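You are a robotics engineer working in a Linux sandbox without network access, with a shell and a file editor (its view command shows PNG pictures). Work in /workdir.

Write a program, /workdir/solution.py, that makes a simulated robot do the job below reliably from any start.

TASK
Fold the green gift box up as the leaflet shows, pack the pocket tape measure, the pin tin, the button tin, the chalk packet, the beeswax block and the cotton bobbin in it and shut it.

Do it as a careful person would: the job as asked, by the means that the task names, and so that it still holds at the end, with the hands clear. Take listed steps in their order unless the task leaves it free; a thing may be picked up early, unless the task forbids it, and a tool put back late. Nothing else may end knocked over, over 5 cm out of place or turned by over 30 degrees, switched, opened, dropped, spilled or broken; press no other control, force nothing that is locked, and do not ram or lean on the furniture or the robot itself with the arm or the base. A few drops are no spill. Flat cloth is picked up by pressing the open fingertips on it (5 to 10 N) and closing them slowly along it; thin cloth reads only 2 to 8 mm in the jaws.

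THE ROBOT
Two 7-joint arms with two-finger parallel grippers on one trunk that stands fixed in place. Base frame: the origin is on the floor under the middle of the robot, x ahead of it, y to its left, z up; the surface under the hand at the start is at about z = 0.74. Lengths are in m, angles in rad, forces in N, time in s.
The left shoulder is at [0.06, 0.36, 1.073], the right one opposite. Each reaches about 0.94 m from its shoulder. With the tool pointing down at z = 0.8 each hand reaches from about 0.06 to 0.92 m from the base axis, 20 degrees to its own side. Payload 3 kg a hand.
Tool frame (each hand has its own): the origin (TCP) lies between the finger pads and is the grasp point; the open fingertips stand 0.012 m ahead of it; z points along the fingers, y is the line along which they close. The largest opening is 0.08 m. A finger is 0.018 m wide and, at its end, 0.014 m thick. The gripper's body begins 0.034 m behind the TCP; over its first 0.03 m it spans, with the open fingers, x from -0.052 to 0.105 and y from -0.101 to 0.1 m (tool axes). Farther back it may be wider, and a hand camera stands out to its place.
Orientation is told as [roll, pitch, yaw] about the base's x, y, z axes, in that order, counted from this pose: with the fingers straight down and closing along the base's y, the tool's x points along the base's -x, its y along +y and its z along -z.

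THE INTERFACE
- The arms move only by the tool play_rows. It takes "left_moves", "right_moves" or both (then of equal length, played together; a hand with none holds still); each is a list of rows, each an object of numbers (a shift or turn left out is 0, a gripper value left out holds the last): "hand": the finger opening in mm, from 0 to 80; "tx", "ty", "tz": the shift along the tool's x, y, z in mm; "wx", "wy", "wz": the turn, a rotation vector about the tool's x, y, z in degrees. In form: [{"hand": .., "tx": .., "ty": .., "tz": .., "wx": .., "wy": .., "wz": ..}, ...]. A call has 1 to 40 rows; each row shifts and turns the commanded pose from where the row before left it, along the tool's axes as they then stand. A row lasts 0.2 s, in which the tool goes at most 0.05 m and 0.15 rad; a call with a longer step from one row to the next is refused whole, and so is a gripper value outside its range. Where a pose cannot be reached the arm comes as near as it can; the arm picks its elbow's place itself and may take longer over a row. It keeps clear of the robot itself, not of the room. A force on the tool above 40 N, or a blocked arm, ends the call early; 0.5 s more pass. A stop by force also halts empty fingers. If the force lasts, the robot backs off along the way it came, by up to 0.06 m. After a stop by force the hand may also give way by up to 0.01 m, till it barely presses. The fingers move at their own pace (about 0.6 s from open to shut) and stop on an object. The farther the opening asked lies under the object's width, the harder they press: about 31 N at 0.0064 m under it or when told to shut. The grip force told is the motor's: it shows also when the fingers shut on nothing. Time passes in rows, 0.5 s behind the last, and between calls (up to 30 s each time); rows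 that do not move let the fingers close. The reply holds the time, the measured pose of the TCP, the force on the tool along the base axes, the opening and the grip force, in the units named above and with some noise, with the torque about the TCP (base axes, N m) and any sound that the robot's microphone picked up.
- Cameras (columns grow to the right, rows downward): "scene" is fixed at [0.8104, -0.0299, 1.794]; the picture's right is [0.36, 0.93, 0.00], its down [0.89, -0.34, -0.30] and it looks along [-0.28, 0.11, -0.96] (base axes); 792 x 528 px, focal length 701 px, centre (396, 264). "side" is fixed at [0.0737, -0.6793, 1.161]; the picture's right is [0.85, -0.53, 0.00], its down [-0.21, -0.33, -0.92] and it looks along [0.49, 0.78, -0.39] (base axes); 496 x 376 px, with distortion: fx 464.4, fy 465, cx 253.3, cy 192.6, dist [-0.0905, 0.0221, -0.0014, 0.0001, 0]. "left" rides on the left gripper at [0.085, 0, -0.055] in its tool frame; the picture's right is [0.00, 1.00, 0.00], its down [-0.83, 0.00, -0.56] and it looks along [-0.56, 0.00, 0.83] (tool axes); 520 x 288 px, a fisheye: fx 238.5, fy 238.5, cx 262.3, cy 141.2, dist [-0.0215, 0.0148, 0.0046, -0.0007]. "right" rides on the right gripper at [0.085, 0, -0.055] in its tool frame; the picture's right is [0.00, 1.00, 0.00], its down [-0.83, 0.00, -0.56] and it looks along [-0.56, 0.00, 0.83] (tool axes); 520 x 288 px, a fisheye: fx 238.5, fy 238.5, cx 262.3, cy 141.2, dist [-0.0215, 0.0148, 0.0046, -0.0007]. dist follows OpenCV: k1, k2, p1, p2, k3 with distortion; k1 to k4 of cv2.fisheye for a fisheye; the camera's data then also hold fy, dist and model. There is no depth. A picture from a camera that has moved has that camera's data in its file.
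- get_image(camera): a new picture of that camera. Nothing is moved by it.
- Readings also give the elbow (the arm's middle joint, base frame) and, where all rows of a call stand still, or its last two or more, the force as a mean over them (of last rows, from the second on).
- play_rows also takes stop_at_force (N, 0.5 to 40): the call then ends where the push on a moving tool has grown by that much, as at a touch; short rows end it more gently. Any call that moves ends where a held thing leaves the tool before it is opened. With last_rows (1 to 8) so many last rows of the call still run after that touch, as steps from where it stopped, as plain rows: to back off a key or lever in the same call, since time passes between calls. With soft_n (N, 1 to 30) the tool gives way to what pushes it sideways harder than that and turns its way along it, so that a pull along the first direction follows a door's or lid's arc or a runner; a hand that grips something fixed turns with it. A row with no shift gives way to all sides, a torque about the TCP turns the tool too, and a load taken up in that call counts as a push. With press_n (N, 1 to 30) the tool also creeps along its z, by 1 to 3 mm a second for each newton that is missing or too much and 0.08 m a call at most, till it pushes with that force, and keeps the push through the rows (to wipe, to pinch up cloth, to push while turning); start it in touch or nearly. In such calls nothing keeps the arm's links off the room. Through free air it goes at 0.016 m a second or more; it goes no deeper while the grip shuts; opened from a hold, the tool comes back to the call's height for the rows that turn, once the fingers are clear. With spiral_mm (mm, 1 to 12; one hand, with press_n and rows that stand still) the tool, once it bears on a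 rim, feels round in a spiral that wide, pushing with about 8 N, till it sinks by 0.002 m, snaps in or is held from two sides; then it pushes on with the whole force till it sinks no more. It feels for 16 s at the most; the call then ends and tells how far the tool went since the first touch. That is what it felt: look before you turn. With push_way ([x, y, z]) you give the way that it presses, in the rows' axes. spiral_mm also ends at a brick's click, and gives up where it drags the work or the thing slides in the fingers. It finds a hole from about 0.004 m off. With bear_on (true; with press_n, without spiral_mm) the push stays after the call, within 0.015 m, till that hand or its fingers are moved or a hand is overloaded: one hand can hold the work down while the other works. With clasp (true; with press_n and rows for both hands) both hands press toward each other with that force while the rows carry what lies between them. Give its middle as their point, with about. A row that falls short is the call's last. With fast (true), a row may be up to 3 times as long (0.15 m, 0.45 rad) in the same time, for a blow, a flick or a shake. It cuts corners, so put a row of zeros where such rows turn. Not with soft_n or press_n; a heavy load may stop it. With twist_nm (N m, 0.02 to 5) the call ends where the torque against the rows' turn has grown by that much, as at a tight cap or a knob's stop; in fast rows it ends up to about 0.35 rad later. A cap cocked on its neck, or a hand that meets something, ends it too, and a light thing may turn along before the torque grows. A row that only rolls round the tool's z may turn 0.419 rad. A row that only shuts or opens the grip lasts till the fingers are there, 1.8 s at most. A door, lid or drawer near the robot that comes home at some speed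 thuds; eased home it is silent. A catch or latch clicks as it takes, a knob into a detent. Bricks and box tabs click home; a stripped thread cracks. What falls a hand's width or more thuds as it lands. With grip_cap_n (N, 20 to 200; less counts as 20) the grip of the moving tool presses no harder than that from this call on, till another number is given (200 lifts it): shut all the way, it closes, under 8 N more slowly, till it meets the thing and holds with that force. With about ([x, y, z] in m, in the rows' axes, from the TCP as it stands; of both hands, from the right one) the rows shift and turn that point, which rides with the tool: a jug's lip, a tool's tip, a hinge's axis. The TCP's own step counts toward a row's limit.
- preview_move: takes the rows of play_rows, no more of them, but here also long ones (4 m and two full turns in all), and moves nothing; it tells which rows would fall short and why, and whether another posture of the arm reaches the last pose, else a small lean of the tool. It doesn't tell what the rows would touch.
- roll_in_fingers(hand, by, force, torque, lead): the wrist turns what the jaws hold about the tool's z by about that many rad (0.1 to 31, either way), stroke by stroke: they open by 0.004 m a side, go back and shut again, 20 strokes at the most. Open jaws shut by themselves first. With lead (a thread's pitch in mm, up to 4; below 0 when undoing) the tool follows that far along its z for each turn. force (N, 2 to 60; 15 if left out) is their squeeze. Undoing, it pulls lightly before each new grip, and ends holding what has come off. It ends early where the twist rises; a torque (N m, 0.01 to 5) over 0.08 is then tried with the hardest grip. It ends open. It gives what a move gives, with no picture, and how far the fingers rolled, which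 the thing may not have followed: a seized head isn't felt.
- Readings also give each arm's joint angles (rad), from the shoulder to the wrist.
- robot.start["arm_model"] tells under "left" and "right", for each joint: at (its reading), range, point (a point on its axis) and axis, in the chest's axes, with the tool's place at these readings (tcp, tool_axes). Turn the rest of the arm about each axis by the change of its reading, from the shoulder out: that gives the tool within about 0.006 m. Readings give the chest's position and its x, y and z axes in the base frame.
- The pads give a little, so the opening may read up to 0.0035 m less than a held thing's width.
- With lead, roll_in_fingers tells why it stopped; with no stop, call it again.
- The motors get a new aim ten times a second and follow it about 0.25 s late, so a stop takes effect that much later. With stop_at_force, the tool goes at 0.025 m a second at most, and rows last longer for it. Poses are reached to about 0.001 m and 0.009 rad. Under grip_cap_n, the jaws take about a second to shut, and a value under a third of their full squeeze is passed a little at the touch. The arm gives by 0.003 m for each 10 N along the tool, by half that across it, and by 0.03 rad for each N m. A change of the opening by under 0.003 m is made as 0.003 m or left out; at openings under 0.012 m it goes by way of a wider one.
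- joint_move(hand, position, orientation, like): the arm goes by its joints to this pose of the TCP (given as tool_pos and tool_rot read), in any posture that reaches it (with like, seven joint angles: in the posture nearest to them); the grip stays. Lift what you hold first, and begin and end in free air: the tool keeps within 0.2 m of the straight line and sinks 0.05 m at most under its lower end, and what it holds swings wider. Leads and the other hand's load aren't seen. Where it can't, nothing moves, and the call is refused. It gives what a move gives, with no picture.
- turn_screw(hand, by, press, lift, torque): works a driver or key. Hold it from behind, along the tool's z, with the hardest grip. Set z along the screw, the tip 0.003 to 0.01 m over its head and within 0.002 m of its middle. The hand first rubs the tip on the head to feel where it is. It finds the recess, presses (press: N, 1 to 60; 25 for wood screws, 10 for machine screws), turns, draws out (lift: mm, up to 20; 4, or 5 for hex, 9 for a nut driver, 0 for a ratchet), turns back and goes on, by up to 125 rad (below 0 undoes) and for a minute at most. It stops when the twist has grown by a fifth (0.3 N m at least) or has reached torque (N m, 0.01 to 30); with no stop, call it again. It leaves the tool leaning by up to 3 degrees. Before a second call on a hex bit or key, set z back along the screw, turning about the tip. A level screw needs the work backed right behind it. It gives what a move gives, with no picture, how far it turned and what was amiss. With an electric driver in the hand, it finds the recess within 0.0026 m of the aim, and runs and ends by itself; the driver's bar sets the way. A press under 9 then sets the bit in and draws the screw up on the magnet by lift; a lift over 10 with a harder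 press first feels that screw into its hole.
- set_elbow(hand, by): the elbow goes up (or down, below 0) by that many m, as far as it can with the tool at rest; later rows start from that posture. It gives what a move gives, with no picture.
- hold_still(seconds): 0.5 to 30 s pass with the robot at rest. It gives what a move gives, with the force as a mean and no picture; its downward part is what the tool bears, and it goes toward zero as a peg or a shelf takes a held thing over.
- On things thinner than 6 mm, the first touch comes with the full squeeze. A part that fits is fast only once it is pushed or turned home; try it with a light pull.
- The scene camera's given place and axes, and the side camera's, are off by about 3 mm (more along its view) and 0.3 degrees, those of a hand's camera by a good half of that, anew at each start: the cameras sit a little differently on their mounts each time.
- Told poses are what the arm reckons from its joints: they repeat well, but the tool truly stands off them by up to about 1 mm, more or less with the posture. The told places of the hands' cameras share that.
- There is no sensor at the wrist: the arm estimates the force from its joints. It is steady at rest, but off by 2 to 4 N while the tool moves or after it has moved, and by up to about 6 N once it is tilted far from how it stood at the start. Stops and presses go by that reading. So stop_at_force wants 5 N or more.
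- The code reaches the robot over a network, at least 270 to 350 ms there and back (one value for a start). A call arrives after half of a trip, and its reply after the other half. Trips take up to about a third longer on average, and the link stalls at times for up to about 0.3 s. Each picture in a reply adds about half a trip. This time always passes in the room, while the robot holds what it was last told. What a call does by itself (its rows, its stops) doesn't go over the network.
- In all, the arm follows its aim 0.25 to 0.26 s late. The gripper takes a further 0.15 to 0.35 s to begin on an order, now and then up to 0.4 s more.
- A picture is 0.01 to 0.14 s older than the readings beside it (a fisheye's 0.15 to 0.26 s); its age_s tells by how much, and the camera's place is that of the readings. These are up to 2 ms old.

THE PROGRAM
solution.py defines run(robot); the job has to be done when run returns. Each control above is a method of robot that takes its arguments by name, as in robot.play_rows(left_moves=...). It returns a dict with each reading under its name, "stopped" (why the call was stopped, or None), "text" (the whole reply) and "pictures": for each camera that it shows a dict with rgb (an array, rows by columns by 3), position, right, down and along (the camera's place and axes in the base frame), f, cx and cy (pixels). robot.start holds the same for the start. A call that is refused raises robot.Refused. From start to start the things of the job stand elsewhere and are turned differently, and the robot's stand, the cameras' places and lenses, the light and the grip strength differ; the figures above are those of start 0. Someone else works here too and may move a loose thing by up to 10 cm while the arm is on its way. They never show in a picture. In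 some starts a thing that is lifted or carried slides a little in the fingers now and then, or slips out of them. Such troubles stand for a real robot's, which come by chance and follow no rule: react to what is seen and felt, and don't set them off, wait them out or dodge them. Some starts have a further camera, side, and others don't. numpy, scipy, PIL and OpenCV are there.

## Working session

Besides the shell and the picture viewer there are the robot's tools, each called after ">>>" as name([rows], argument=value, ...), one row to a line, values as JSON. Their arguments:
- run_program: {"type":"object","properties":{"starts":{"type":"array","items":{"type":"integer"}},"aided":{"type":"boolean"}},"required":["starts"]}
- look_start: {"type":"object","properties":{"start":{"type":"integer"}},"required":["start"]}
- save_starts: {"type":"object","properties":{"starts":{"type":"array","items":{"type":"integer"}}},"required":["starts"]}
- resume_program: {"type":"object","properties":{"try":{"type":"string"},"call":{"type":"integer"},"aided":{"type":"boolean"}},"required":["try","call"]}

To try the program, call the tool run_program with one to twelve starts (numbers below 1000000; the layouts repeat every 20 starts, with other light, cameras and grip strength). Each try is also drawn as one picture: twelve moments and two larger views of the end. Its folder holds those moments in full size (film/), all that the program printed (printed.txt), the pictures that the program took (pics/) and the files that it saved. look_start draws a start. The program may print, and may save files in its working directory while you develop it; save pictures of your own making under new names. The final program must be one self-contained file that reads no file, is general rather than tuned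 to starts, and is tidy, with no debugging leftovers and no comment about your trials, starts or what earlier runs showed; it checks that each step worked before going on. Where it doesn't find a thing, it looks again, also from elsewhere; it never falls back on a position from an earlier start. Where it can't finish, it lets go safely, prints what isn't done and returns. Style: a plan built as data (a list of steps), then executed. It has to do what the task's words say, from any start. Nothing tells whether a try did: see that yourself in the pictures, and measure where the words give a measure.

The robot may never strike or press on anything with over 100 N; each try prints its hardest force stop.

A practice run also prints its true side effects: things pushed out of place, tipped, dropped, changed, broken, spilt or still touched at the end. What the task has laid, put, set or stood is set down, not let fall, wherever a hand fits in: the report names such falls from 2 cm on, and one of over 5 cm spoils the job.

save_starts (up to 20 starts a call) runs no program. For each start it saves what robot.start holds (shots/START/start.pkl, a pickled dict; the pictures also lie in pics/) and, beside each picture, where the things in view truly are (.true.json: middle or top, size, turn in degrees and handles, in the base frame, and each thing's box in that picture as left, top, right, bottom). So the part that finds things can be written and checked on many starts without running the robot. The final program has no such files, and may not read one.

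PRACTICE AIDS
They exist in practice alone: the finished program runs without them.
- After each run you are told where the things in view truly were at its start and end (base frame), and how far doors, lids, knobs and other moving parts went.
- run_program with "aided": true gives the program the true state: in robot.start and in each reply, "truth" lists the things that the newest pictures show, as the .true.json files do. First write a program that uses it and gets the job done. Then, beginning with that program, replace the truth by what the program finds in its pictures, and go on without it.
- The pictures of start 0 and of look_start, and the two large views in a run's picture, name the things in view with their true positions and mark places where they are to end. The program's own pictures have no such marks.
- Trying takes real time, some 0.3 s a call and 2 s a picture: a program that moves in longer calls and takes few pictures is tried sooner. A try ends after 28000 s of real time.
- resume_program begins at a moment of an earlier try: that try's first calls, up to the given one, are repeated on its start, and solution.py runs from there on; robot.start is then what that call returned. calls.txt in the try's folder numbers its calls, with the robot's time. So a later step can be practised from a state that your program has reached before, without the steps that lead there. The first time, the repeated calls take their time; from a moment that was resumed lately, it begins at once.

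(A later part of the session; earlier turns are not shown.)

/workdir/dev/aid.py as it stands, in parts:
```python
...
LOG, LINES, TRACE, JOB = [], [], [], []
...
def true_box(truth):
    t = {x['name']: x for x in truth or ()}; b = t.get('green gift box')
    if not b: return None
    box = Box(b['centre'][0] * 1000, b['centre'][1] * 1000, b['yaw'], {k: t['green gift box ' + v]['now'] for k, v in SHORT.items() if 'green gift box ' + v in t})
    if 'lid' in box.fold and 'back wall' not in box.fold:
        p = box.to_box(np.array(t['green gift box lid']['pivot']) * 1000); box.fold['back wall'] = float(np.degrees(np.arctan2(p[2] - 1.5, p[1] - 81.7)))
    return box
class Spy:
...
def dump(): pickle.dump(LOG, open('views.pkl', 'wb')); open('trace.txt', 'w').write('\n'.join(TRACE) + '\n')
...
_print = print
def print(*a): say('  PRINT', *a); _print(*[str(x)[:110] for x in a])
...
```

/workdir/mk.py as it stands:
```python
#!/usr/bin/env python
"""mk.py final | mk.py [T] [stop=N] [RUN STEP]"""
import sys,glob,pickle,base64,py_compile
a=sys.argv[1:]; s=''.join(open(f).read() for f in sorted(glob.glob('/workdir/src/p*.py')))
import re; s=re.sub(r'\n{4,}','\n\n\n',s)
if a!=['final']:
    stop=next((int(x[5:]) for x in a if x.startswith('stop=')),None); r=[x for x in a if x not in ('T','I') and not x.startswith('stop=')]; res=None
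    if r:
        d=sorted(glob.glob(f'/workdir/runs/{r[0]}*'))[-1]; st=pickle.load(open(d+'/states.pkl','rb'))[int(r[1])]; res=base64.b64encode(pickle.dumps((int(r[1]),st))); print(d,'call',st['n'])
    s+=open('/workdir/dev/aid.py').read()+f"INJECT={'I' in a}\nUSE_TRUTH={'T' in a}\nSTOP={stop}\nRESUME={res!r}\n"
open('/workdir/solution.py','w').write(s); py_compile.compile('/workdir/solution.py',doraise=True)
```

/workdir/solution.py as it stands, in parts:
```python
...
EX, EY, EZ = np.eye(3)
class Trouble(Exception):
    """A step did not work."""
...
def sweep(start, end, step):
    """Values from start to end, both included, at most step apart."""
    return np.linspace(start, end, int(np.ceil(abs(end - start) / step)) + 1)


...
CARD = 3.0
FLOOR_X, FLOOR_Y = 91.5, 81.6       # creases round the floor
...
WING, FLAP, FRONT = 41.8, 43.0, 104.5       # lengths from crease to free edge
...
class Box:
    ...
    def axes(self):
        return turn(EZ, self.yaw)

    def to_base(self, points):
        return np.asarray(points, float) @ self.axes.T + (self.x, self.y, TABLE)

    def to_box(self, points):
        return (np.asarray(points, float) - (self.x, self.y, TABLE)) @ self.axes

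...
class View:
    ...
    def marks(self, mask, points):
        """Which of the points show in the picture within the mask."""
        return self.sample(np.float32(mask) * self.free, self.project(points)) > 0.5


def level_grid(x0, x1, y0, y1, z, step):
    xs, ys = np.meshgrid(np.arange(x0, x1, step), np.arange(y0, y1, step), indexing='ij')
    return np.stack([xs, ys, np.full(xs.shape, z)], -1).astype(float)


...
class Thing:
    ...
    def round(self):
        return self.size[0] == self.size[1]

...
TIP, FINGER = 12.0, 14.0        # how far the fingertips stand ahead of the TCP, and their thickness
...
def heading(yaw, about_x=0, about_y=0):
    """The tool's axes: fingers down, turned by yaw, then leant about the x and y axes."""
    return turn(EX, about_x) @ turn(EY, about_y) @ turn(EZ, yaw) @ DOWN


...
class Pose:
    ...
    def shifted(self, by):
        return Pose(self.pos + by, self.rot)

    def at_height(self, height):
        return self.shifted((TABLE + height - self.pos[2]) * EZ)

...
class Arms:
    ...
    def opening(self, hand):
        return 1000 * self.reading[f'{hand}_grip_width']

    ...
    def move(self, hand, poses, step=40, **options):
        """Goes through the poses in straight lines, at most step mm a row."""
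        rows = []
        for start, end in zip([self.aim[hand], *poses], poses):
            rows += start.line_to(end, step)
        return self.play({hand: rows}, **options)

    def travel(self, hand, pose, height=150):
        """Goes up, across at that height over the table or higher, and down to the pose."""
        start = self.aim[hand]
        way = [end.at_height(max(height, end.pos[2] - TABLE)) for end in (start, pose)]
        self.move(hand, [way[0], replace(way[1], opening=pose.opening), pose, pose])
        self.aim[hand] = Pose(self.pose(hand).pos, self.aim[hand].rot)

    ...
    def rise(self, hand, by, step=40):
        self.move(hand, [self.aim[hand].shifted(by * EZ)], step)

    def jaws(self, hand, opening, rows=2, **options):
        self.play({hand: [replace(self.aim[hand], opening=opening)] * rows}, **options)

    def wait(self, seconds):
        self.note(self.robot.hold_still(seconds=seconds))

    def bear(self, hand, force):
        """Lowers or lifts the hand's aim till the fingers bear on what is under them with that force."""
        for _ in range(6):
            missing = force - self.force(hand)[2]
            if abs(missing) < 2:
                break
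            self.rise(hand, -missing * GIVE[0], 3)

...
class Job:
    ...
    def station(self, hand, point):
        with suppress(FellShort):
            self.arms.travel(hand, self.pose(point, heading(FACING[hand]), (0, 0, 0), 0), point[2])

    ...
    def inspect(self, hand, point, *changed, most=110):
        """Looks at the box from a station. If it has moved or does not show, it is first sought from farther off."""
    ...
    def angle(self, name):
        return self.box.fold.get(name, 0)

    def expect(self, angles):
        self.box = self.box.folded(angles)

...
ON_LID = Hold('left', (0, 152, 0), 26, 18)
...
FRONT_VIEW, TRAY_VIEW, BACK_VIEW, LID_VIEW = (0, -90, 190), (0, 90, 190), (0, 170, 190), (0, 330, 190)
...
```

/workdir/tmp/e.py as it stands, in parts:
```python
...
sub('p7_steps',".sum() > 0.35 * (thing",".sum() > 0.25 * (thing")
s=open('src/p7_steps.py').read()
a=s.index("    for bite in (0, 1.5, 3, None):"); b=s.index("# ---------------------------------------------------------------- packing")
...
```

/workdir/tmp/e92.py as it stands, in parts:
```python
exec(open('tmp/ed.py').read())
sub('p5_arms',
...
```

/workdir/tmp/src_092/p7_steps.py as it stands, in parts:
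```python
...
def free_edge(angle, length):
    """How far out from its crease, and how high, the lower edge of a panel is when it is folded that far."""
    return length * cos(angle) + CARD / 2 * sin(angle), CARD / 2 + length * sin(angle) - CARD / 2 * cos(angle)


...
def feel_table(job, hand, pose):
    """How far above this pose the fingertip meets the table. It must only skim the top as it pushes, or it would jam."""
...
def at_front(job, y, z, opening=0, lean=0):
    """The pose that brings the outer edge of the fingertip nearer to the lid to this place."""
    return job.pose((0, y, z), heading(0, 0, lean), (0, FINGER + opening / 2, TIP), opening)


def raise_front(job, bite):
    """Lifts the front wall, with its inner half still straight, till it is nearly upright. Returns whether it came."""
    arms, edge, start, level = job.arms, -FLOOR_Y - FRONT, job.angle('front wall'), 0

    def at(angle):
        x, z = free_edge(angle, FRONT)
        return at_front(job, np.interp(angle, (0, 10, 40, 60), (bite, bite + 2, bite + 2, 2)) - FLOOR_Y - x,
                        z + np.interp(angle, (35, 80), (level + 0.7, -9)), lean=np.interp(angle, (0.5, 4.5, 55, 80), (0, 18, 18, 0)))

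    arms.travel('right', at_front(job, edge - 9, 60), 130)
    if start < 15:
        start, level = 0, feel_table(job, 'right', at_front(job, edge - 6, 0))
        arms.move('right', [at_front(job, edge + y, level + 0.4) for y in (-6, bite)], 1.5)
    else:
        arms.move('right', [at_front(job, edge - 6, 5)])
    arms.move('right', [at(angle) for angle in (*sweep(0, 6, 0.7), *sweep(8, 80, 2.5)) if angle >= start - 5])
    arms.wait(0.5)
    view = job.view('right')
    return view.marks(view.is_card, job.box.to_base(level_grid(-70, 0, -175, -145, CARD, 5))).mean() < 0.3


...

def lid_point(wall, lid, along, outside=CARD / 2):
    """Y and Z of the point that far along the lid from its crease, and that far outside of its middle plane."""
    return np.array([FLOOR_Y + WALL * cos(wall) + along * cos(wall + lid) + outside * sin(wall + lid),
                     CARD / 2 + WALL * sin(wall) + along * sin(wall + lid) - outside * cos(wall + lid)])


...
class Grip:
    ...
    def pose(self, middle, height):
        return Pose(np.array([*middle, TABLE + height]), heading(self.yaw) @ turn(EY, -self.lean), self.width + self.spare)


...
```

View /workdir/tmp/a.jpg

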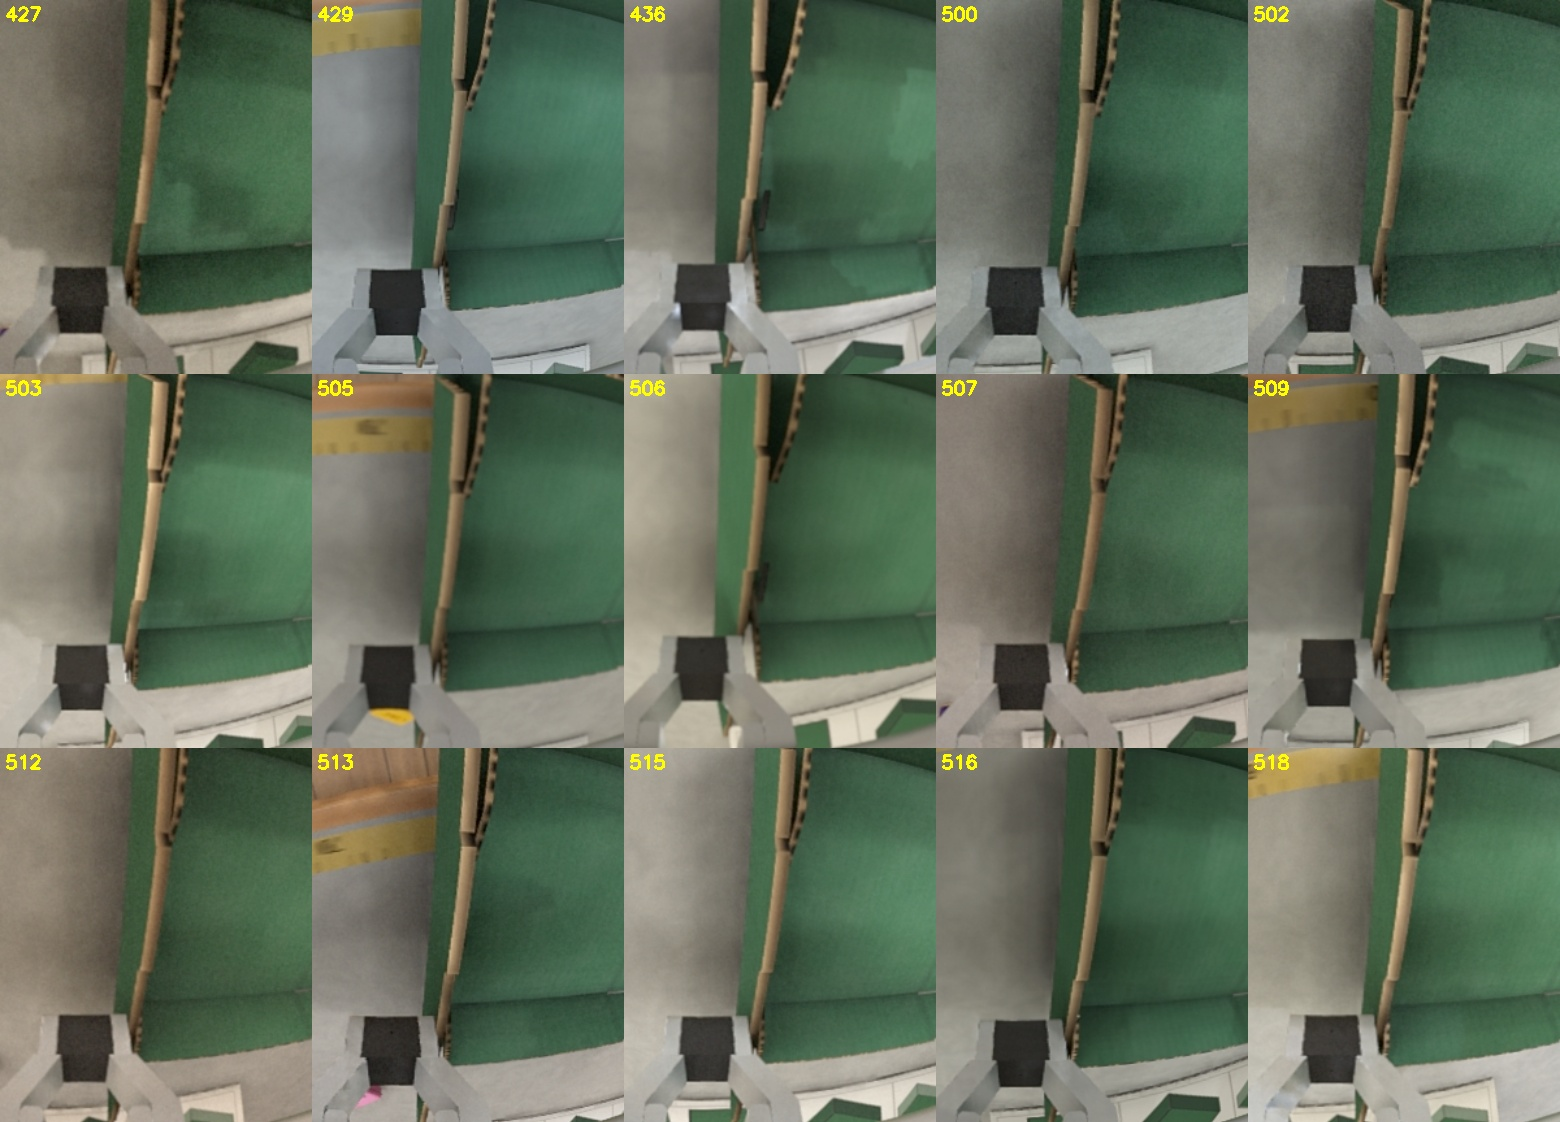

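```bash
cd /workdir; for s in 503 502; do echo $s; grep -n get_image runs/092_start$s/calls.txt | head -0; python - <<E
L=[l.split() for l in open('runs/092_start$s/calls.txt') if l[0].isdigit()]
im=[i for i,l in enumerate(L) if l[3]=='get_image']
import glob
pics=sorted(int(f.split('/')[-1][:3]) for f in glob.glob('runs/092_start$s/pics/*.png') if int(f.split('/')[-1][:3])>0)
k=pics.index({503:175,502:152}[$s]); i=im[k]
print(' '.join(f"{L[j][0]}:{L[j][3][:1]}{float(L[j][1])-float(L[j-1][1]):.1f}" for j in range(i-8,i+42)), L[i])
E
done; grep -l "fold the front" runs/*/log.txt | wc -l; cat > tmp/s8b.py <<'E'
import sys,re,glob
for r in sorted(sum([glob.glob('runs/'+a+'*') for a in sys.argv[1:]],[])):
    try:
        L=open(r+'/log.txt').read().split('\n')
        i=[k for k,l in enumerate(L) if l.startswith('8 fold')][0]
    except Exception: continue
    look=[l for l in L[i:i+6] if ' look ' in l][0].split()
    n=int(look[1]); d=[x for x in look if x.startswith('d')]
    if not d: continue
    T={int(l.split()[0]):l for l in open(r+'/trace.txt')}
    k=([m for m in range(n,n+60) if m in T and re.search(r'R\[[^\]]*,(1[89]|2[0-3])\]F[^w]*w4[0-4]',T[m])]+[n])[0]
    o=[]
    for m in range(k,k+7):
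        l=T.get(m,''); f=[re.search(r' '+a+r'(-?\d+) ',l) for a in 'FTI']; R=re.search(r'R\[([^\]]*)\]F([^w]*)w(\d+)',l); b=re.match(r'\d+ t\d+ (\d+),(-?\d+)',l)
        o.append('/'.join(x.group(1) if x else '-' for x in f)+f":y{b and b.group(2)}w{R and R.group(3)}")
    j=([k for k,l in enumerate(L) if l.startswith('9 slide')]+[len(L)])[0]
    print(r[-12:],d[0],*o,[(int(l.split()[1])-k,l.count('click')) for l in L[i:j] if 'click' in l and '!' in l])
E
python tmp/s8b.py 08 09
```

```text
503
132:p1.6 133:g0.3 134:p5.0 135:p1.2 136:p2.6 137:p3.0 138:p8.9 139:h1.3 140:g0.3 141:p4.6 142:p2.4 143:p2.4 144:p2.6 145:p5.2 146:p1.4 147:p2.9 148:p5.8 149:h1.8 150:p1.6 151:p2.3 152:p1.6 153:p2.4 154:p1.0 155:p1.9 156:p2.4 157:p1.0 158:p2.0 159:p2.4 160:p1.0 161:p1.4 162:p1.1 163:p4.4 164:g0.4 165:p5.4 166:p3.2 167:p3.0 168:p2.0 169:p1.8 170:p1.7 171:p2.5 172:p1.4 173:p2.4 174:p1.4 175:p2.7 176:p2.0 177:p4.0 178:j1.8 179:p2.8 180:p2.6 181:g0.3 ['140', '346.5', 's', 'get_image']
502
110:p2.4 111:g0.3 112:p4.9 113:p1.2 114:p2.7 115:p3.0 116:p8.8 117:h1.4 118:g0.3 119:p4.6 120:p2.5 121:p2.4 122:p2.4 123:p5.3 124:p1.4 125:p2.0 126:p5.8 127:h1.9 128:p2.1 129:p1.6 130:p1.7 131:p2.4 132:p1.1 133:p1.4 134:p1.7 135:p3.0 136:p4.3 137:g0.3 138:p2.9 139:p1.3 140:p1.1 141:p1.0 142:p2.9 143:g0.3 144:p5.0 145:p4.7 146:h4.8 147:p2.4 148:p4.5 149:g0.3 150:p2.5 151:p1.4 152:p2.8 153:j3.7 154:p2.4 155:p2.2 156:g0.3 157:s2.6 158:p2.2 159:p1.6 ['118', '305.8', 's', 'get_image']
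94
084_start200 d1.7,-0.7,0.4 89/97/60:y232w42 89/96/60:y226w29 90/74/106:y229w9 90/74/106:y229w9 90/75/104:y229w40 90/76/103:y229w40 90/76/103:y229w0 [(7, 2)]
084_start201 d0.1,0.1,-0.1 89/97/60:y193w42 89/96/61:y188w28 90/76/104:y190w9 90/76/104:y190w9 90/77/102:y190w40 90/77/102:y190w40 90/78/101:y190w0 [(7, 2)]
084_start202 d1.2,-1.5,-0.2 89/97/62:y143w42 89/96/62:y136w27 90/77/104:y141w9 90/77/104:y141w9 90/78/102:y141w40 90/78/101:y141w40 90/78/101:y141w0 [(7, 2)]
084_start203 d-0.2,1.4,0.1 89/97/58:y164w42 89/96/59:y160w30 90/74/106:y163w9 90/74/106:y163w9 90/77/102:y163w40 90/77/102:y163w40 90/77/102:y163w0 [(7, 2)]
084_start205 d1.2,-0.7,0.5 90/98/59:y164w43 89/97/61:y160w29 90/80/101:y162w9 90/80/101:y162w9 90/80/99:y161w40 90/80/99:y161w40 90/80/99:y161w40 [(2, 2)]
084_start206 d-1.1,-0.2,-0.3 90/69/86:y147w42 91/77/84:y147w28 90/74/106:y150w9 90/74/106:y150w9 90/73/106:y150w40 90/73/106:y150w40 90/73/106:y150w0 [(7, 2)]
084_start207 d1.6,-2.0,-0.6 89/97/62:y115w42 90/96/62:y108w27 90/76/104:y111w9 90/76/104:y111w9 90/78/101:y111w40 90/78/101:y111w40 90/78/101:y111w0 [(7, 2)]
084_start209 d-0.6,-0.6,-0.1 89/97/61:y214w42 89/96/62:y212w28 90/80/101:y213w9 90/80/101:y213w9 90/80/99:y213w40 90/80/99:y213w40 90/80/99:y214w40 [(2, 2)]
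084_start210 d-0.0,-0.6,0.0 89/97/62:y207w43 89/96/62:y199w28 86/72/32:y193w46 66/65/35:y205w46 -/-/32:y206w46 -/-/32:y206w46 49/55/32:y206w46 []
084_start216 d1.2,0.9,-0.6 89/97/58:y217w42 90/96/59:y213w29 90/72/108:y218w9 90/72/108:y217w9 90/73/106:y216w40 90/73/106:y216w40 90/73/106:y216w0 [(7, 2)]
084_start217 d0.7,-0.6,0.1 89/97/62:y273w43 90/96/62:y267w28 90/70/110:y268w9 90/70/110:y268w9 90/78/101:y268w40 90/78/101:y268w40 90/78/101:y268w0 [(7, 2)]
085_start222 d-1.6,-2.6,0.1 89/97/62:y128w43 89/97/62:y128w43 89/97/62:y127w42 89/96/61:y122w29 90/78/103:y125w9 90/78/103:y125w9 90/80/99:y125w40 [(9, 2)]
085_start223 d-1.1,0.7,0.2 89/97/60:y169w43 89/96/60:y169w43 89/96/60:y169w43 89/95/63:y167w28 90/73/107:y169w9 90/73/107:y169w9 90/75/104:y169w40 [(9, 2)]
085_start224 d0.6,-0.3,0.0 89/97/60:y113w42 89/97/61:y113w42 89/97/61:y113w42 89/96/60:y109w29 90/77/103:y111w9 90/77/103:y111w9 90/80/99:y111w40 [(7, 2)]
085_start226 d-0.7,-0.5,0.3 89/97/62:y163w42 88/94/54:y153w42 89/96/60:y157w29 90/74/106:y161w9 90/74/106:y161w9 90/76/103:y162w40 90/76/103:y162w40 [(8, 2)]
085_start227 d1.2,-0.5,-0.1 89/97/62:y133w42 89/96/62:y133w42 89/96/62:y133w42 89/96/61:y129w29 90/71/109:y131w9 90/71/109:y131w9 90/74/104:y130w40 [(9, 2)]
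085_start228 d-1.7,-1.8,0.3 89/97/63:y115w42 89/97/63:y115w42 89/96/61:y106w29 90/74/106:y113w9 90/74/106:y112w9 90/75/104:y112w40 90/76/103:y112w40 [(8, 2)]
085_start230 d0.8,1.8,-0.1 89/97/59:y198w43 89/97/60:y197w43 89/97/60:y197w43 89/96/62:y195w29 89/86/78:y196w23 89/85/79:y196w23 90/80/101:y196w9 [(6, 2)]
085_start231 d0.9,-1.5,0.1 89/97/62:y96w43 89/97/62:y96w43 89/96/61:y93w29 90/75/105:y95w9 90/75/106:y95w9 90/76/103:y95w40 90/76/102:y95w40 [(8, 2)]
085_start233 d0.3,-2.0,0.1 89/97/62:y240w43 89/97/62:y240w43 89/97/62:y240w43 89/96/60:y234w29 90/72/108:y236w9 90/72/108:y236w9 90/75/104:y236w40 [(9, 2)]
085_start236 d1.1,-1.3,-0.1 89/97/61:y226w42 89/97/62:y226w42 89/96/63:y220w27 90/70/110:y226w10 90/70/110:y225w9 90/70/109:y225w40 90/70/109:y225w40 [(27, 2)]
085_start237 d-1.0,-0.1,-0.4 89/97/61:y272w43 89/97/62:y272w43 89/97/62:y272w43 89/97/62:y272w43 89/96/61:y266w29 90/77/103:y271w9 90/77/103:y271w9 [(10, 2)]
085_start238 d0.5,-1.6,-0.3 89/97/63:y212w43 89/97/63:y212w43 89/96/61:y205w28 90/71/109:y208w9 90/71/109:y208w9 90/73/106:y208w40 90/75/104:y208w40 [(8, 2)]
087_start240 d0.7,-1.0,-0.2 89/97/62:y232w42 89/97/62:y232w42 89/96/62:y229w28 90/77/104:y230w9 90/77/104:y230w9 90/78/101:y230w40 90/78/101:y230w40 [(8, 2)]
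087_start241 d-0.3,-0.5,0.0 89/97/62:y235w43 89/97/61:y233w43 89/95/62:y229w29 90/77/104:y233w9 90/77/104:y233w9 90/77/102:y233w40 90/78/101:y233w40 [(8, 2)]
087_start245 d1.1,-1.7,-0.3 89/97/63:y126w42 89/97/63:y126w42 89/97/63:y125w42 89/96/63:y119w27 89/84/81:y123w22 89/83/83:y123w21 90/75/105:y122w9 [(11, 2)]
087_start246 d-2.1,-1.7,-0.3 89/97/62:y87w42 89/97/62:y87w42 89/96/61:y81w28 90/72/108:y87w9 90/72/108:y86w9 90/75/104:y86w40 90/76/103:y86w40 [(8, 2)]
087_start248 d-0.5,-2.5,0.5 89/97/63:y122w42 89/97/63:y121w42 89/97/63:y121w42 89/96/61:y117w29 90/74/106:y119w9 90/74/106:y119w9 90/76/103:y119w40 [(9, 2)]
087_start249 d-1.2,-0.1,-0.2 89/97/61:y223w42 89/97/62:y223w42 89/96/62:y222w42 89/96/61:y222w42 89/95/63:y221w28 90/76/104:y224w9 90/76/104:y224w9 [(10, 2)]
087_start252 d-0.7,0.3,0.3 89/97/60:y127w43 89/96/60:y126w43 89/95/62:y124w28 89/91/71:y124w25 89/90/72:y125w25 90/73/107:y126w9 90/73/107:y125w9 [(10, 2)]
087_start253 d-1.6,-1.1,-0.0 89/97/61:y240w43 89/97/62:y240w43 89/96/59:y231w30 90/80/100:y236w9 90/80/100:y236w9 90/81/98:y236w40 90/81/98:y236w40 [(3, 2)]
087_start254 d-0.3,-0.8,-0.2 89/97/62:y169w42 89/97/62:y169w42 89/96/61:y164w29 90/78/102:y167w10 90/78/102:y167w10 90/79/100:y167w40 90/79/100:y167w40 [(8, 2)]
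087_start256 d2.2,-2.2,0.2 89/97/61:y283w42 89/97/61:y283w42 90/96/61:y277w27 90/75/105:y281w9 90/75/105:y281w9 90/76/102:y281w40 90/77/102:y281w40 [(8, 2)]
087_start257 d0.1,-1.1,-0.3 89/97/62:y272w43 89/97/62:y272w43 89/97/62:y272w43 89/96/61:y267w29 90/70/110:y269w9 90/70/110:y269w9 90/74/105:y269w40 [(9, 2)]
087_start259 d0.0,-0.1,0.0 89/97/62:y169w42 89/97/62:y169w42 89/96/60:y162w29 89/89/73:y165w24 89/89/74:y165w24 90/80/101:y166w9 90/80/101:y166w9 [(5, 2)]
088_start262 d-0.1,1.2,0.8 89/97/62:y128w42 87/87/49:y112w42 89/93/66:y125w27 90/75/105:y127w9 90/75/105:y127w9 90/76/103:y127w40 90/76/103:y127w40 [(8, 2)]
088_start263 d1.6,-0.7,0.5 89/97/62:y188w42 87/87/50:y172w42 89/92/68:y186w26 90/76/104:y187w9 90/76/104:y187w9 90/77/102:y186w40 90/77/102:y186w40 [(8, 2)]
088_start264 d-1.3,-2.3,0.0 89/97/62:y116w42 88/88/48:y100w42 89/91/66:y113w28 90/77/103:y114w9 90/77/103:y113w9 90/78/101:y113w40 90/78/101:y113w40 [(8, 2)]
088_start265 d0.9,-0.2,-0.4 89/97/60:y123w43 88/92/48:y110w43 89/92/64:y120w29 90/73/108:y122w9 90/73/107:y121w9 90/80/99:y121w40 90/80/99:y121w40 [(6, 2)]
088_start266 d1.0,-1.4,-0.4 89/97/62:y73w43 88/95/55:y66w42 89/94/62:y69w29 90/71/110:y72w9 90/70/110:y71w9 90/72/107:y71w40 90/72/107:y71w40 [(8, 2)]
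088_start267 d0.4,-3.3,-0.4 89/97/62:y37w42 87/88/48:y20w42 89/92/65:y33w29 90/75/105:y33w9 90/75/105:y32w9 90/78/101:y32w40 90/79/100:y32w40 [(8, 2)]
088_start268 d1.3,-2.5,0.1 89/97/63:y133w42 87/88/48:y116w43 89/92/65:y129w28 90/71/109:y130w9 90/71/109:y129w9 90/73/106:y129w40 90/73/106:y129w40 [(8, 2)]
088_start270 d0.3,-0.9,-0.3 89/97/61:y176w42 88/90/48:y162w42 89/92/64:y173w30 90/75/106:y175w9 90/75/106:y174w9 90/76/103:y173w40 90/76/103:y173w40 [(8, 2)]
088_start271 d1.9,-0.4,0.1 89/97/62:y96w42 88/91/47:y80w42 89/93/64:y93w29 90/76/105:y95w10 90/76/105:y94w10 90/76/103:y94w40 90/76/103:y94w40 [(8, 2)]
088_start274 d0.8,-0.7,0.4 89/97/63:y168w42 88/89/48:y151w42 89/92/67:y164w27 90/77/103:y166w9 90/77/103:y165w9 90/78/101:y165w40 90/78/101:y165w40 [(8, 2)]
088_start275 d-0.2,-2.9,-0.3 89/97/63:y90w42 87/87/49:y74w42 89/93/67:y86w27 90/73/107:y87w9 90/73/107:y87w9 90/75/104:y87w40 90/75/104:y87w40 [(8, 2)]
088_start278 d1.3,-3.4,-0.1 88/79/83:y250w42 88/80/82:y250w42 88/82/76:y245w28 90/73/107:y246w9 90/73/107:y246w9 90/74/105:y245w40 90/74/105:y245w40 [(8, 2)]
089_start245 d1.4,-1.3,-0.5 89/96/63:y122w42 87/88/48:y104w43 89/92/66:y117w28 90/75/106:y120w9 90/74/106:y119w9 90/75/104:y118w40 90/75/104:y118w40 [(8, 2)]
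089_start246 d-1.8,-2.5,-0.5 89/97/62:y72w42 87/87/49:y56w43 89/91/67:y68w28 90/75/106:y70w9 90/75/106:y69w9 90/80/100:y69w40 90/80/99:y69w40 [(8, 2)]
089_start264 d-2.2,-1.5,-0.6 89/97/62:y105w42 88/89/48:y89w42 89/92/65:y101w28 90/78/102:y103w9 90/78/102:y103w9 90/79/100:y103w40 90/79/100:y103w40 [(8, 2)]
089_start266 d1.1,-0.4,-0.2 89/97/62:y68w42 88/88/48:y52w42 89/92/66:y66w27 90/71/109:y67w9 90/71/109:y67w9 90/73/106:y66w40 90/73/106:y66w40 [(8, 2)]
089_start267 d0.2,-2.7,0.1 89/97/63:y37w42 88/92/51:y25w42 89/93/62:y33w30 90/71/109:y35w9 90/72/108:y35w9 90/73/105:y34w40 90/73/105:y34w40 [(8, 2)]
089_start268 d0.3,0.2,-0.1 89/97/61:y135w42 88/88/49:y119w42 89/91/66:y131w29 90/77/103:y133w9 90/77/103:y132w9 90/78/101:y131w40 90/78/101:y131w40 [(8, 2)]
089_start271 d1.7,-0.1,0.3 89/97/62:y97w42 88/91/46:y81w42 89/93/64:y94w28 90/78/103:y94w10 90/78/103:y94w10 90/80/99:y93w40 90/80/99:y93w40 [(8, 2)]
089_start274 d1.1,-1.2,-0.6 89/97/62:y249w42 88/90/48:y233w42 89/93/67:y246w26 90/74/106:y247w9 90/74/106:y247w9 90/75/104:y247w40 90/75/104:y247w40 [(8, 2)]
089_start281 d-0.5,-0.4,-0.3 89/97/61:y224w43 87/86/51:y210w42 89/92/67:y222w27 90/74/107:y224w9 90/73/107:y223w9 90/75/104:y223w40 90/75/104:y223w40 [(8, 2)]
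089_start289 d0.6,1.4,-0.6 89/97/62:y233w43 88/95/53:y224w42 89/94/64:y229w28 89/87/77:y232w24 89/86/78:y232w23 90/72/108:y231w9 90/71/109:y231w9 [(10, 2)]
089_start293 d-0.3,0.1,-0.3 89/97/60:y241w42 88/90/47:y226w42 89/92/70:y240w25 90/77/103:y239w9 90/77/103:y239w9 90/78/102:y238w40 90/78/102:y238w40 [(8, 2)]
089_start296 d2.4,-0.3,-0.1 89/97/62:y238w42 88/90/49:y223w42 89/93/64:y234w29 90/80/100:y236w9 90/80/100:y235w9 90/80/99:y235w40 90/80/99:y235w40 [(3, 2)]
090_start400 d-0.2,0.1,0.4 89/97/60:y234w42 87/87/49:y218w43 89/91/67:y231w28 90/74/106:y232w9 90/74/106:y231w9 90/76/103:y231w40 90/76/103:y231w40 [(8, 2)]
090_start401 d0.0,-0.6,0.2 89/96/63:y228w42 89/96/62:y226w42 90/96/60:y223w29 90/69/109:y225w10 90/71/109:y226w9 90/73/106:y224w40 90/73/106:y224w40 [(8, 2)]
090_start403 d-1.5,-1.3,-0.2 89/97/62:y189w43 87/88/49:y172w43 89/93/68:y186w26 90/76/104:y187w9 90/76/104:y187w9 90/77/102:y186w40 90/77/102:y186w40 [(8, 2)]
090_start406 d-1.8,-1.4,0.1 89/97/62:y71w43 87/87/48:y54w43 89/92/65:y66w28 90/73/108:y68w9 90/73/108:y68w9 90/74/105:y67w40 90/74/105:y67w40 [(8, 2)]
090_start409 d-0.8,-0.4,-0.2 89/97/62:y236w42 87/87/50:y219w42 87/87/54:y226w39 89/78/91:y228w18 89/77/92:y228w18 90/80/101:y232w9 90/80/101:y232w9 [(5, 2)]
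090_start410 d-2.2,2.1,-0.3 89/97/60:y178w42 88/90/47:y164w42 88/89/67:y176w29 90/75/105:y177w9 90/75/105:y177w9 90/76/103:y176w40 90/76/103:y176w40 [(8, 2)]
090_start412 d-0.1,-1.5,-0.4 89/97/62:y116w42 88/88/49:y100w42 89/91/66:y113w28 90/77/103:y113w9 90/77/103:y112w9 90/79/100:y112w40 90/80/100:y112w40 [(8, 2)]
090_start413 d-0.7,0.2,0.3 89/97/62:y240w42 87/88/48:y224w43 89/93/66:y237w27 90/72/108:y239w9 90/72/108:y238w9 90/74/105:y238w40 90/74/105:y238w40 [(8, 2)]
090_start415 d-0.6,-2.6,0.3 89/97/62:y72w42 87/86/50:y55w43 89/90/69:y69w27 90/79/101:y70w9 90/79/101:y69w9 90/79/100:y69w40 90/79/100:y69w40 [(3, 2)]
090_start416 d0.1,-2.5,0.2 89/96/63:y236w42 88/90/47:y219w42 89/92/64:y231w30 89/91/70:y233w25 89/91/71:y233w25 90/73/107:y232w9 90/73/107:y232w9 [(10, 2)]
090_start417 d0.9,-0.9,-0.1 89/97/60:y272w42 87/86/50:y257w43 89/92/68:y270w27 90/72/109:y270w9 90/71/109:y270w9 90/73/106:y269w40 90/73/106:y269w40 [(8, 2)]
090_start419 d-0.4,-0.6,-0.2 89/97/61:y170w42 89/96/58:y166w42 89/96/62:y167w28 90/78/102:y169w9 90/78/102:y169w9 90/79/100:y168w40 90/79/100:y168w40 [(8, 2)]
091_start422 d-1.0,-0.7,-0.1 89/97/62:y121w42 88/90/48:y105w42 89/93/66:y117w28 90/75/105:y119w9 90/75/105:y118w9 90/80/99:y118w40 90/80/99:y118w40 [(5, 2)]
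091_start424 d-2.4,-0.3,0.3 89/97/62:y104w42 88/91/47:y88w42 89/94/64:y101w28 90/77/104:y102w9 90/77/104:y101w9 90/77/102:y101w40 90/77/102:y101w40 [(8, 2)]
091_start425 d1.2,0.2,-0.6 89/97/61:y129w43 87/88/49:y115w42 89/93/65:y127w28 90/78/103:y129w9 90/78/103:y128w9 90/78/101:y128w40 90/78/101:y128w40 [(8, 2)]
091_start426 d0.6,-2.2,0.5 89/97/62:y72w42 87/88/48:y55w43 88/88/53:y62w40 90/70/105:y67w13 90/70/106:y67w12 90/80/100:y69w9 90/80/100:y69w9 [(5, 2)]
091_start427 d0.7,-1.1,0.1 89/97/62:y50w42 87/86/53:y35w42 89/91/69:y47w26 90/80/100:y47w9 90/80/100:y47w9 90/80/99:y47w40 90/80/99:y47w40 [(3, 2)]
091_start428 d0.5,-0.9,0.2 89/97/62:y133w42 87/88/49:y117w42 89/93/65:y129w28 90/73/107:y130w9 90/73/107:y129w9 90/75/104:y129w40 90/75/104:y129w40 [(8, 2)]
091_start429 d0.9,-2.9,0.3 88/78/84:y233w43 87/75/73:y223w42 88/76/82:y229w28 90/74/106:y229w9 90/73/107:y228w9 90/75/104:y228w40 90/75/104:y228w40 [(8, 2)]
091_start431 d1.7,-0.1,0.1 89/97/61:y97w43 88/96/53:y89w42 89/94/65:y94w27 90/75/105:y97w9 90/75/105:y96w9 90/76/103:y96w40 90/76/103:y96w40 [(8, 2)]
091_start432 d-1.3,-0.0,0.0 89/97/61:y116w42 88/87/49:y100w43 89/91/68:y114w27 90/76/104:y115w9 90/76/104:y114w9 90/80/99:y114w40 90/80/99:y114w40 [(5, 2)]
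091_start434 d-0.3,-0.8,-0.3 89/97/61:y280w42 88/90/47:y264w42 89/89/70:y277w27 90/72/108:y278w9 90/72/108:y278w9 90/73/106:y277w40 90/73/106:y277w40 [(8, 2)]
091_start436 d1.5,-3.3,-0.5 -/-/-:yNonewNone -/-/-:y233w0 -/-/-:y233w0 -/-/-:y233w0 -/-/-:y233w0 57/25/14:y233w0 57/25/14:y233w0 []
091_start438 d-1.1,0.5,0.5 89/97/62:y247w42 88/91/48:y233w42 89/93/63:y243w29 90/73/107:y246w9 90/73/107:y246w9 90/75/104:y245w40 90/75/104:y245w40 [(8, 2)]
```

```bash
cd /workdir; cat tmp/ed.py; cat > tmp/e93.py <<'E'
exec(open('tmp/ed.py').read())
s=open('src/p7_steps.py').read()
a,b=s.index('def raise_front'),s.index('def lid_point')
s=s[:a]+'''def front_lies_out(job):
    """Whether the front wall covers the table before the box."""
    view = job.view('right')
    return view.marks(view.is_card, job.box.to_base(level_grid(-70, 0, -165, -140, CARD, 5))).mean() > 0.3


def raise_front(job, bite):
    """Lifts the front wall, with its inner half still straight, till it is nearly upright.

    A flat wall is first lifted by its cut edge and let back, so that the fingertip can then get in under that edge.
    """
    arms, edge, start = job.arms, -FLOOR_Y - FRONT, job.angle('front wall')

    def at(angle, inward, up, lean=0):
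        x, z = free_edge(angle, FRONT)
        return at_front(job, inward - FLOOR_Y - x, z + up, lean=lean)

    arms.travel('right', at_front(job, edge - 9, 60), 130)
    if start < 12:
        level = feel_table(job, 'right', at_front(job, edge - 6, 0))
        arms.move('right', [at_front(job, edge + y, level + 0.4) for y in (-6, bite)], 1.5)
        arms.move('right', [at(angle, np.interp(angle, (0, 10, 40, 60), (bite, bite + 2, bite + 2, 2)), level + 0.7,
                               np.interp(angle, (0.5, 4.5), (0, 18))) for angle in (*sweep(0, 6, 0.7), *sweep(8, 80, 2.5))])
        arms.wait(2)
        arms.move('right', [at(angle, (angle - 80) / 4, 0.7 + (80 - angle) / 12, 18) for angle in sweep(80, 30, 10)])
        start = 25
    start = max(start - 7, 10)
    arms.move('right', [at(start, -12, -9)], 20)
    arms.move('right', [at(angle, np.interp(angle, (40, 60), (3, 2)), -9) for angle in sweep(start, 80, 3)], 8)
    arms.wait(0.5)


def on_inner_wall(job, step, *places):
    """Leads the outer edge of the inner fingertip through these places, with the other finger outside of the front wall."""
    with suppress(Slipped):
        job.arms.move('right', [at_front(job, y, z, np.interp(z, (12, 30), (42, 56))) for y, z in places], step)


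def roll_front(job):
    """Rolls the inner wall over the ears.

    The finger closes in on the wall's top as it goes round, which keeps the wall from leaning in. Near level it eases
    off a few times, so that the ears, which the inner wall drags inward, spring back against the front wall.
    """
    on_inner_wall(job, 6, (-98, 99), (-72, 100), (-56, 93), (-45.5, 80), (-44.5, 70))
    for down, up in ((57, 65), (52, 61), (47, 57)):
        on_inner_wall(job, 4, (-43, down), (-43, down), (-44.5, up))
    on_inner_wall(job, 3, (-42, 45))


def roll_front_again(job):
    """Takes up a wall that has been rolled and has sprung back: one finger stands it up, the other rolls its inner half."""
    def at(angle, opening, roll):
        x, z = free_edge(angle, 42)
        return job.pose((0, -FLOOR_Y - x, z), heading(0, roll), (0, -opening / 2, TIP), opening)

    outside = at(32, 80, 0).shifted(job.box.axes @ (-18 * EY))
    job.arms.travel('right', outside.at_height(100), 130)
    job.arms.jaws('right', 80)
    with suppress(Slipped):
        job.arms.move('right', [outside], 12)
        job.arms.move('right', [at(angle, 80, np.interp(angle, (50, 90), (0, 35))) for angle in sweep(32, 90, 5)], 6)
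        job.arms.move('right', [at(90, opening, 35) for opening in range(80, 39, -4)])
        job.arms.move('right', [at(90, 40, roll) for roll in sweep(35, 0, 4)])


def squeeze_front(job):
    """Presses the inner wall down and squeezes it against the front wall. Returns whether the jaws felt it.

    The box is left free to follow the jaws, which rock as they squeeze so that the tabs ride over the floor.
    """
    arms = job.arms
    on_inner_wall(job, 3, (-44, 37), (-48, 30), (-47, 22), (-44, 12), (-42, 6))
    arms.move('left', [arms.pose('left').shifted(2.5 * EZ)], 4)
    with suppress(Trouble):
        arms.move('right', [at_front(job, -43, 6, 28)], 2)
    for start in (-72, -78, -79):
        rocking = zip(np.linspace(start, -80, 6), (-6, 6, -6, 6, -4, 0))
        with suppress(Trouble):
            arms.move('right', [job.pose((0, y, 6), heading(0, roll), opening=0) for y, roll in rocking], 1)
        arms.wait(1)
        if arms.opening('right') < 12:
            break
    squeezed = 4 < arms.opening('right') < 12
    arms.jaws('right', 40)
    arms.rise('right', 70, 20)
    return squeezed


def fold_front(job, station):
    """Folds the front wall over the ears and presses its two tabs into the floor's slots."""
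    arms = job.arms
    for bite in (5.5, 6.5, 7.5, 7.5):
        if arms.clicks >= 2:
            break
        arms.bear('left', job.holding.force)
        job.station('right', station)
        if front_lies_out(job):
            job.expect({'wall top': 0, 'inner wall': 0})
            job.inspect('right', station, 'front wall', most=56)
            raise_front(job, bite)
            if front_lies_out(job):
                continue
            roll_front(job)
        else:
            job.expect({'front wall': 48, 'wall top': 52, 'inner wall': 50})
            job.inspect('right', station)
            roll_front_again(job)
        if not squeeze_front(job):
            continue
        for x in (0, 50, -50):
            if arms.clicks < 2:
                arms.travel('right', job.pose((x, -77, 60), heading(0), opening=0), 80)
                arms.move('right', [job.pose((x, -77, 46), heading(0))], 2)
                arms.rise('right', 30)
    if arms.clicks < 2:
        raise Trouble('the tabs do not click into the floor')
    job.expect({name: 90 for name in ('far side', 'near side', 'far front ear', 'near front ear', 'front wall')})
    job.expect({'wall top': 82, 'inner wall': 98})
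    job.looked = None


'''+s[b:]
open('src/p7_steps.py','w').write(s)
E
python tmp/e93.py; cat > dev/x1.py <<'E'

def st(job, tag):
    t = true_box(job.robot.truth)
    _print(tag, TRACE[-1].split(' J')[0] if TRACE else '')
def run(robot):
    job = Job(Spy(robot)); JOB.append(job); arms = job.arms
    job.box = true_box(robot.start['truth']); job.holding = ON_LID
    job.expect({'near side': 90, 'far side': 90, 'near front ear': 85, 'far front ear': 85})
    _print(job.box)
    try:
        arms.wait(0.5)
        _print('R', job.box.to_box(arms.pose('right').pos), (job.box.axes.T @ arms.pose('right').rot).round(3))
        arms.ordered = {}
        arms.jaws('right', 40); arms.rise('right', 70, 20)
        for x in (0,):
            arms.travel('right', job.pose((x, -77, 60), heading(0), opening=0), 80)
            arms.move('right', [job.pose((x, -77, 46), heading(0))], 2)
            arms.rise('right', 30)
        _print('clicks', arms.clicks)
        fold_front(job, FRONT_VIEW)
    except Trouble as e: _print(e)
    finally: dump()
E
./mk.py T; cat dev/x1.py >> solution.py; python -c "import solution"
```

```text
def sub(f,*pairs):
    f='/workdir/src/'+f+'.py' if '/' not in f else f
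    s=open(f).read()
    for a,b in zip(pairs[::2],pairs[1::2]):
        assert a in s,a
        s=s.replace(a,b)
    open(f,'w').write(s)
```

>>> resume_program(try="092_start503", call=149, aided=true)

```text
start 503: the program ran to its end; ended at 437 s after 28 calls; force stops 0; side effects: none; picture: runs/093_start503/film.png
truly, at the start (base frame, m): green gift box middle [0.625, 0.158, 0.741], turned 13.0 degrees; pocket tape measure middle [0.491, -0.087, 0.749], turned -138.0 degrees; green gift box inside top [0.625, 0.16, 0.743], turned 13.0 degrees; pin tin middle [0.487, -0.184, 0.748], turned 106.0 degrees; button tin middle [0.834, -0.129, 0.749], turned -76.0 degrees; chalk packet middle [0.72, -0.155, 0.748], turned 31.0 degrees; beeswax block middle [0.637, -0.157, 0.749], turned 89.0 degrees; cotton bobbin middle [0.629, -0.264, 0.749], turned 112.0 degrees; green gift box left side middle [0.511, 0.133, 0.741], turned to 0.0 degrees (shut 90.0, open 0.0); green gift box left front ear middle [0.535, 0.028, 0.741], turned to -0.0 degrees (shut 90.0, open 0.0); green gift box left back ear middle [0.488, 0.236, 0.741], turned to 0.0 degrees (shut 90.0, open 0.0); green gift box front wall middle [0.648, 0.054, 0.741], turned to -0.0 degrees (shut 90.0, open 0.0); green gift box wall top middle [0.655, 0.026, 0.741], turned to -0.0 degrees (shut 90.0, open 0.0); green gift box back wall middle [0.602, 0.262, 0.741], turned to -0.0 degrees (shut 90.0, open 0.0); green gift box inner wall middle [0.661, -0.001, 0.741], turned to -0.0 degrees (shut 90.0, open 0.0); green gift box left lid wing middle [0.475, 0.341, 0.741], turned to 0.0 degrees (shut 90.0, open 0.0)
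truly, at the end (base frame, m): green gift box middle [0.508, 0.191, 0.742], turned -2.0 degrees; pocket tape measure middle [0.491, -0.087, 0.749], turned -138.0 degrees; green gift box inside top [0.508, 0.193, 0.743], turned -2.0 degrees; pin tin middle [0.487, -0.184, 0.748], turned 106.0 degrees; button tin middle [0.834, -0.129, 0.749], turned -76.0 degrees; chalk packet middle [0.72, -0.155, 0.748], turned 31.0 degrees; beeswax block middle [0.637, -0.157, 0.749], turned 89.0 degrees; cotton bobbin middle [0.629, -0.264, 0.749], turned 112.0 degrees; green gift box wall top middle [0.506, 0.112, 0.792], turned to 80.5 degrees (shut 90.0, open 0.0); green gift box back wall middle [0.512, 0.298, 0.742], turned to -0.0 degrees (shut 90.0, open 0.0); green gift box lid middle [0.515, 0.399, 0.741], turned to 0.0 degrees (shut 90.0, open 0.0); green gift box inner wall middle [0.506, 0.116, 0.768], turned to 98.5 degrees (shut 90.0, open 0.0); green gift box front wall middle [0.506, 0.109, 0.767], turned to 89.5 degrees (shut 90.0, open 0.0); green gift box left front ear middle [0.443, 0.115, 0.767], turned to 89.6 degrees (shut 90.0, open 0.0); green gift box right front ear middle [0.568, 0.11, 0.767], turned to 89.6 degrees (shut 90.0, open 0.0); green gift box left back ear middle [0.419, 0.3, 0.766], turned to -0.9 degrees (shut 90.0, open 0.0)
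truly, parts that move: green gift box left side turns from 90 (shut) to 0 (open) degrees: 0 at the start, 0 to 140.3 on the way, 80.5 at the end; green gift box left front ear turns from 90 (shut) to 0 (open) degrees: -0 at the start, -8.7 to 139.2 on the way, 89.6 at the end; green gift box left back ear turns from 90 (shut) to 0 (open) degrees: 0 at the start, -8.9 to 0 on the way, -0.9 at the end; green gift box front wall turns from 90 (shut) to 0 (open) degrees: -0 at the start, -0 to 91.9 on the way, 89.5 at the end; green gift box wall top turns from 90 (shut) to 0 (open) degrees: -0 at the start, -0 to 96.9 on the way, 80.5 at the end; green gift box back wall turns from 90 (shut) to 0 (open) degrees: -0 at the start, -0.8 to 1.8 on the way, -0 at the end; green gift box inner wall turns from 90 (shut) to 0 (open) degrees: -0 at the start, -0 to 110.3 on the way, 98.5 at the end; green gift box left lid wing turns from 90 (shut) to 0 (open) degrees: 0 at the start, 0 to 0.1 on the way, 0.1 at the end
Box(x=508.0, y=191.0, yaw=-2.0, fold={'near front ear': 85, 'far front ear': 85, 'near back ear': -0.9, 'front wall': 90.0, 'wall top': 69.8, 'inner wall': 110.3, 'back wall': -0.1, 'lid': 0.0, 'near side': 90, 'far side': 90})
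R [  0.14119434 -78.54291861  20.1       ] [[-1.     0.     0.002]
 [ 0.     1.    -0.002]
 [-0.002 -0.002 -1.   ]]
clicks 0
```

```bash
cd /workdir; cat runs/093_start503/log.txt; sed 's/ J.*//; s/ns[0-9]* fs[0-9]* //' runs/093_start503/trace.txt
```

```text
  look 12 r []  d0.4,3.0,0.1 T52/51 I50/62
  ! 27  heard: click, click
1 t377 508,191 nfe90 ffe90 F90 T70 I110 L[-0,150,20]F0,-2,2w80e0 R[0,-79,20]F0,-2,1w9e0
2 t379 508,191 nfe90 ffe90 F90 T70 I109 L[-0,150,20]F0,-2,2w80e0 R[0,-79,20]F0,-2,2w40e0
3 t380 508,191 nfe90 ffe90 F90 T70 I109 L[-0,150,19]F0,-2,2w80e0 R[1,-79,90]F2,-3,-1w40e1
4 t382 508,191 nfe90 ffe90 F90 T70 I109 L[-0,150,20]F0,-2,2w80e0 R[0,-77,72]F1,-1,0w0e1
5 t384 508,191 nfe90 ffe90 F90 T70 I109 L[-0,150,20]F0,-2,2w80e0 R[1,-77,66]F-3,-4,17w0e8
6 t385 508,191 nfe90 ffe90 F90 T70 I109 L[-0,150,19]F0,-2,2w80e0 R[-1,-77,87]F1,-2,1w0e1
7 t386 508,191 nfe90 ffe90 F90 T70 I109 L[0,151,17]F-3,-3,17w80e6 R[-0,-78,88]F1,-3,0w0e1
8 t388 508,191 nfe90 ffe90 F90 T70 I109 L[0,151,17]F-5,-3,26w80e9 R[-1,-78,88]F1,-3,0w0e1
9 t392 508,191 T51 I62 L[0,151,17]F-5,-3,26w80e9 R[-1,-91,190]F1,-2,-0w0e1
11 t394 508,191 T51 I62 L[0,151,17]F-5,-3,26w80e9 R[0,-90,190]F-0,-2,-1w0e1
13 t399 508,191 nfe82 ffe82 F50 T51 I62 L[0,151,17]F-5,-3,26w80e9 R[-1,-96,100]F0,-3,-0w0e1
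14 t401 508,191 nfe82 ffe82 F50 T51 I62 L[0,151,17]F-5,-3,26w80e9 R[-1,-95,100]F0,-2,-2w80e0
15 t403 508,191 nfe82 ffe82 F50 T51 I62 L[0,151,17]F-5,-4,26w80e9 R[-0,-97,34]F-1,-3,-2w80e1
16 t407 508,191 nfe90 ffe96 F87 T46 I57 L[0,151,17]F-5,-3,26w80e9 R[1,-59,77]F0,-5,1w80e2
17 t410 508,191 nfe91 ffe91 F88 T44 I57 L[0,151,17]F-5,-3,26w80e9 R[1,-74,65]F1,-4,0w40e1
18 t413 508,191 nfe94 ffe94 F91 T44 I68 L[0,151,17]F-4,-4,25w80e9 R[0,-63,55]F-0,-4,0w40e1
19 t418 508,191 nfe90 ffe90 F88 T71 I86 L[0,151,17]F-4,-4,25w80e9 R[1,-77,20]F-2,-3,5w42e2
20 t420 508,191 nfe90 ffe90 F88 T71 I85 L[-0,151,19]F-0,-2,2w80e0 R[1,-77,20]F-1,-3,5w42e2
21 t421 509,189 nfe91 ffe91 F90 T73 I84 L[0,151,20]F-0,-2,2w80e0 R[1,-71,20]F0,-4,3w28e2
22 t427 508,192 nfe90 ffe90 F90 T72 I108 L[0,151,19]F0,-2,2w80e1 R[1,-78,20]F0,-2,5w9e3
23 t429 508,191 nfe90 ffe90 F90 T72 I109 L[0,151,19]F0,-2,2w80e1 R[1,-79,20]F2,-2,5w9e2
24 t430 508,191 nfe90 ffe90 F90 T78 I101 L[0,151,19]F0,-2,1w80e1 R[0,-79,19]F-0,-2,2w40e2
25 t432 508,191 nfe90 ffe90 F90 T78 I101 L[0,151,19]F0,-2,1w80e1 R[1,-80,88]F1,-1,1w40e1
26 t434 508,191 nfe90 ffe90 F90 T78 I101 L[0,151,19]F-0,-2,2w80e1 R[0,-76,72]F-1,-2,-1w0e1
27 t436 508,191 nfe91 ffe91 F90 T80 I99 L[-0,151,20]F0,-2,2w80e1 R[1,-76,65]F-3,-2,14w0e7
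28 t437 508,191 nfe90 ffe90 F90 T80 I98 L[-0,151,19]F-0,-2,2w80e1 R[-0,-78,88]F-0,-1,-1w0e1
```

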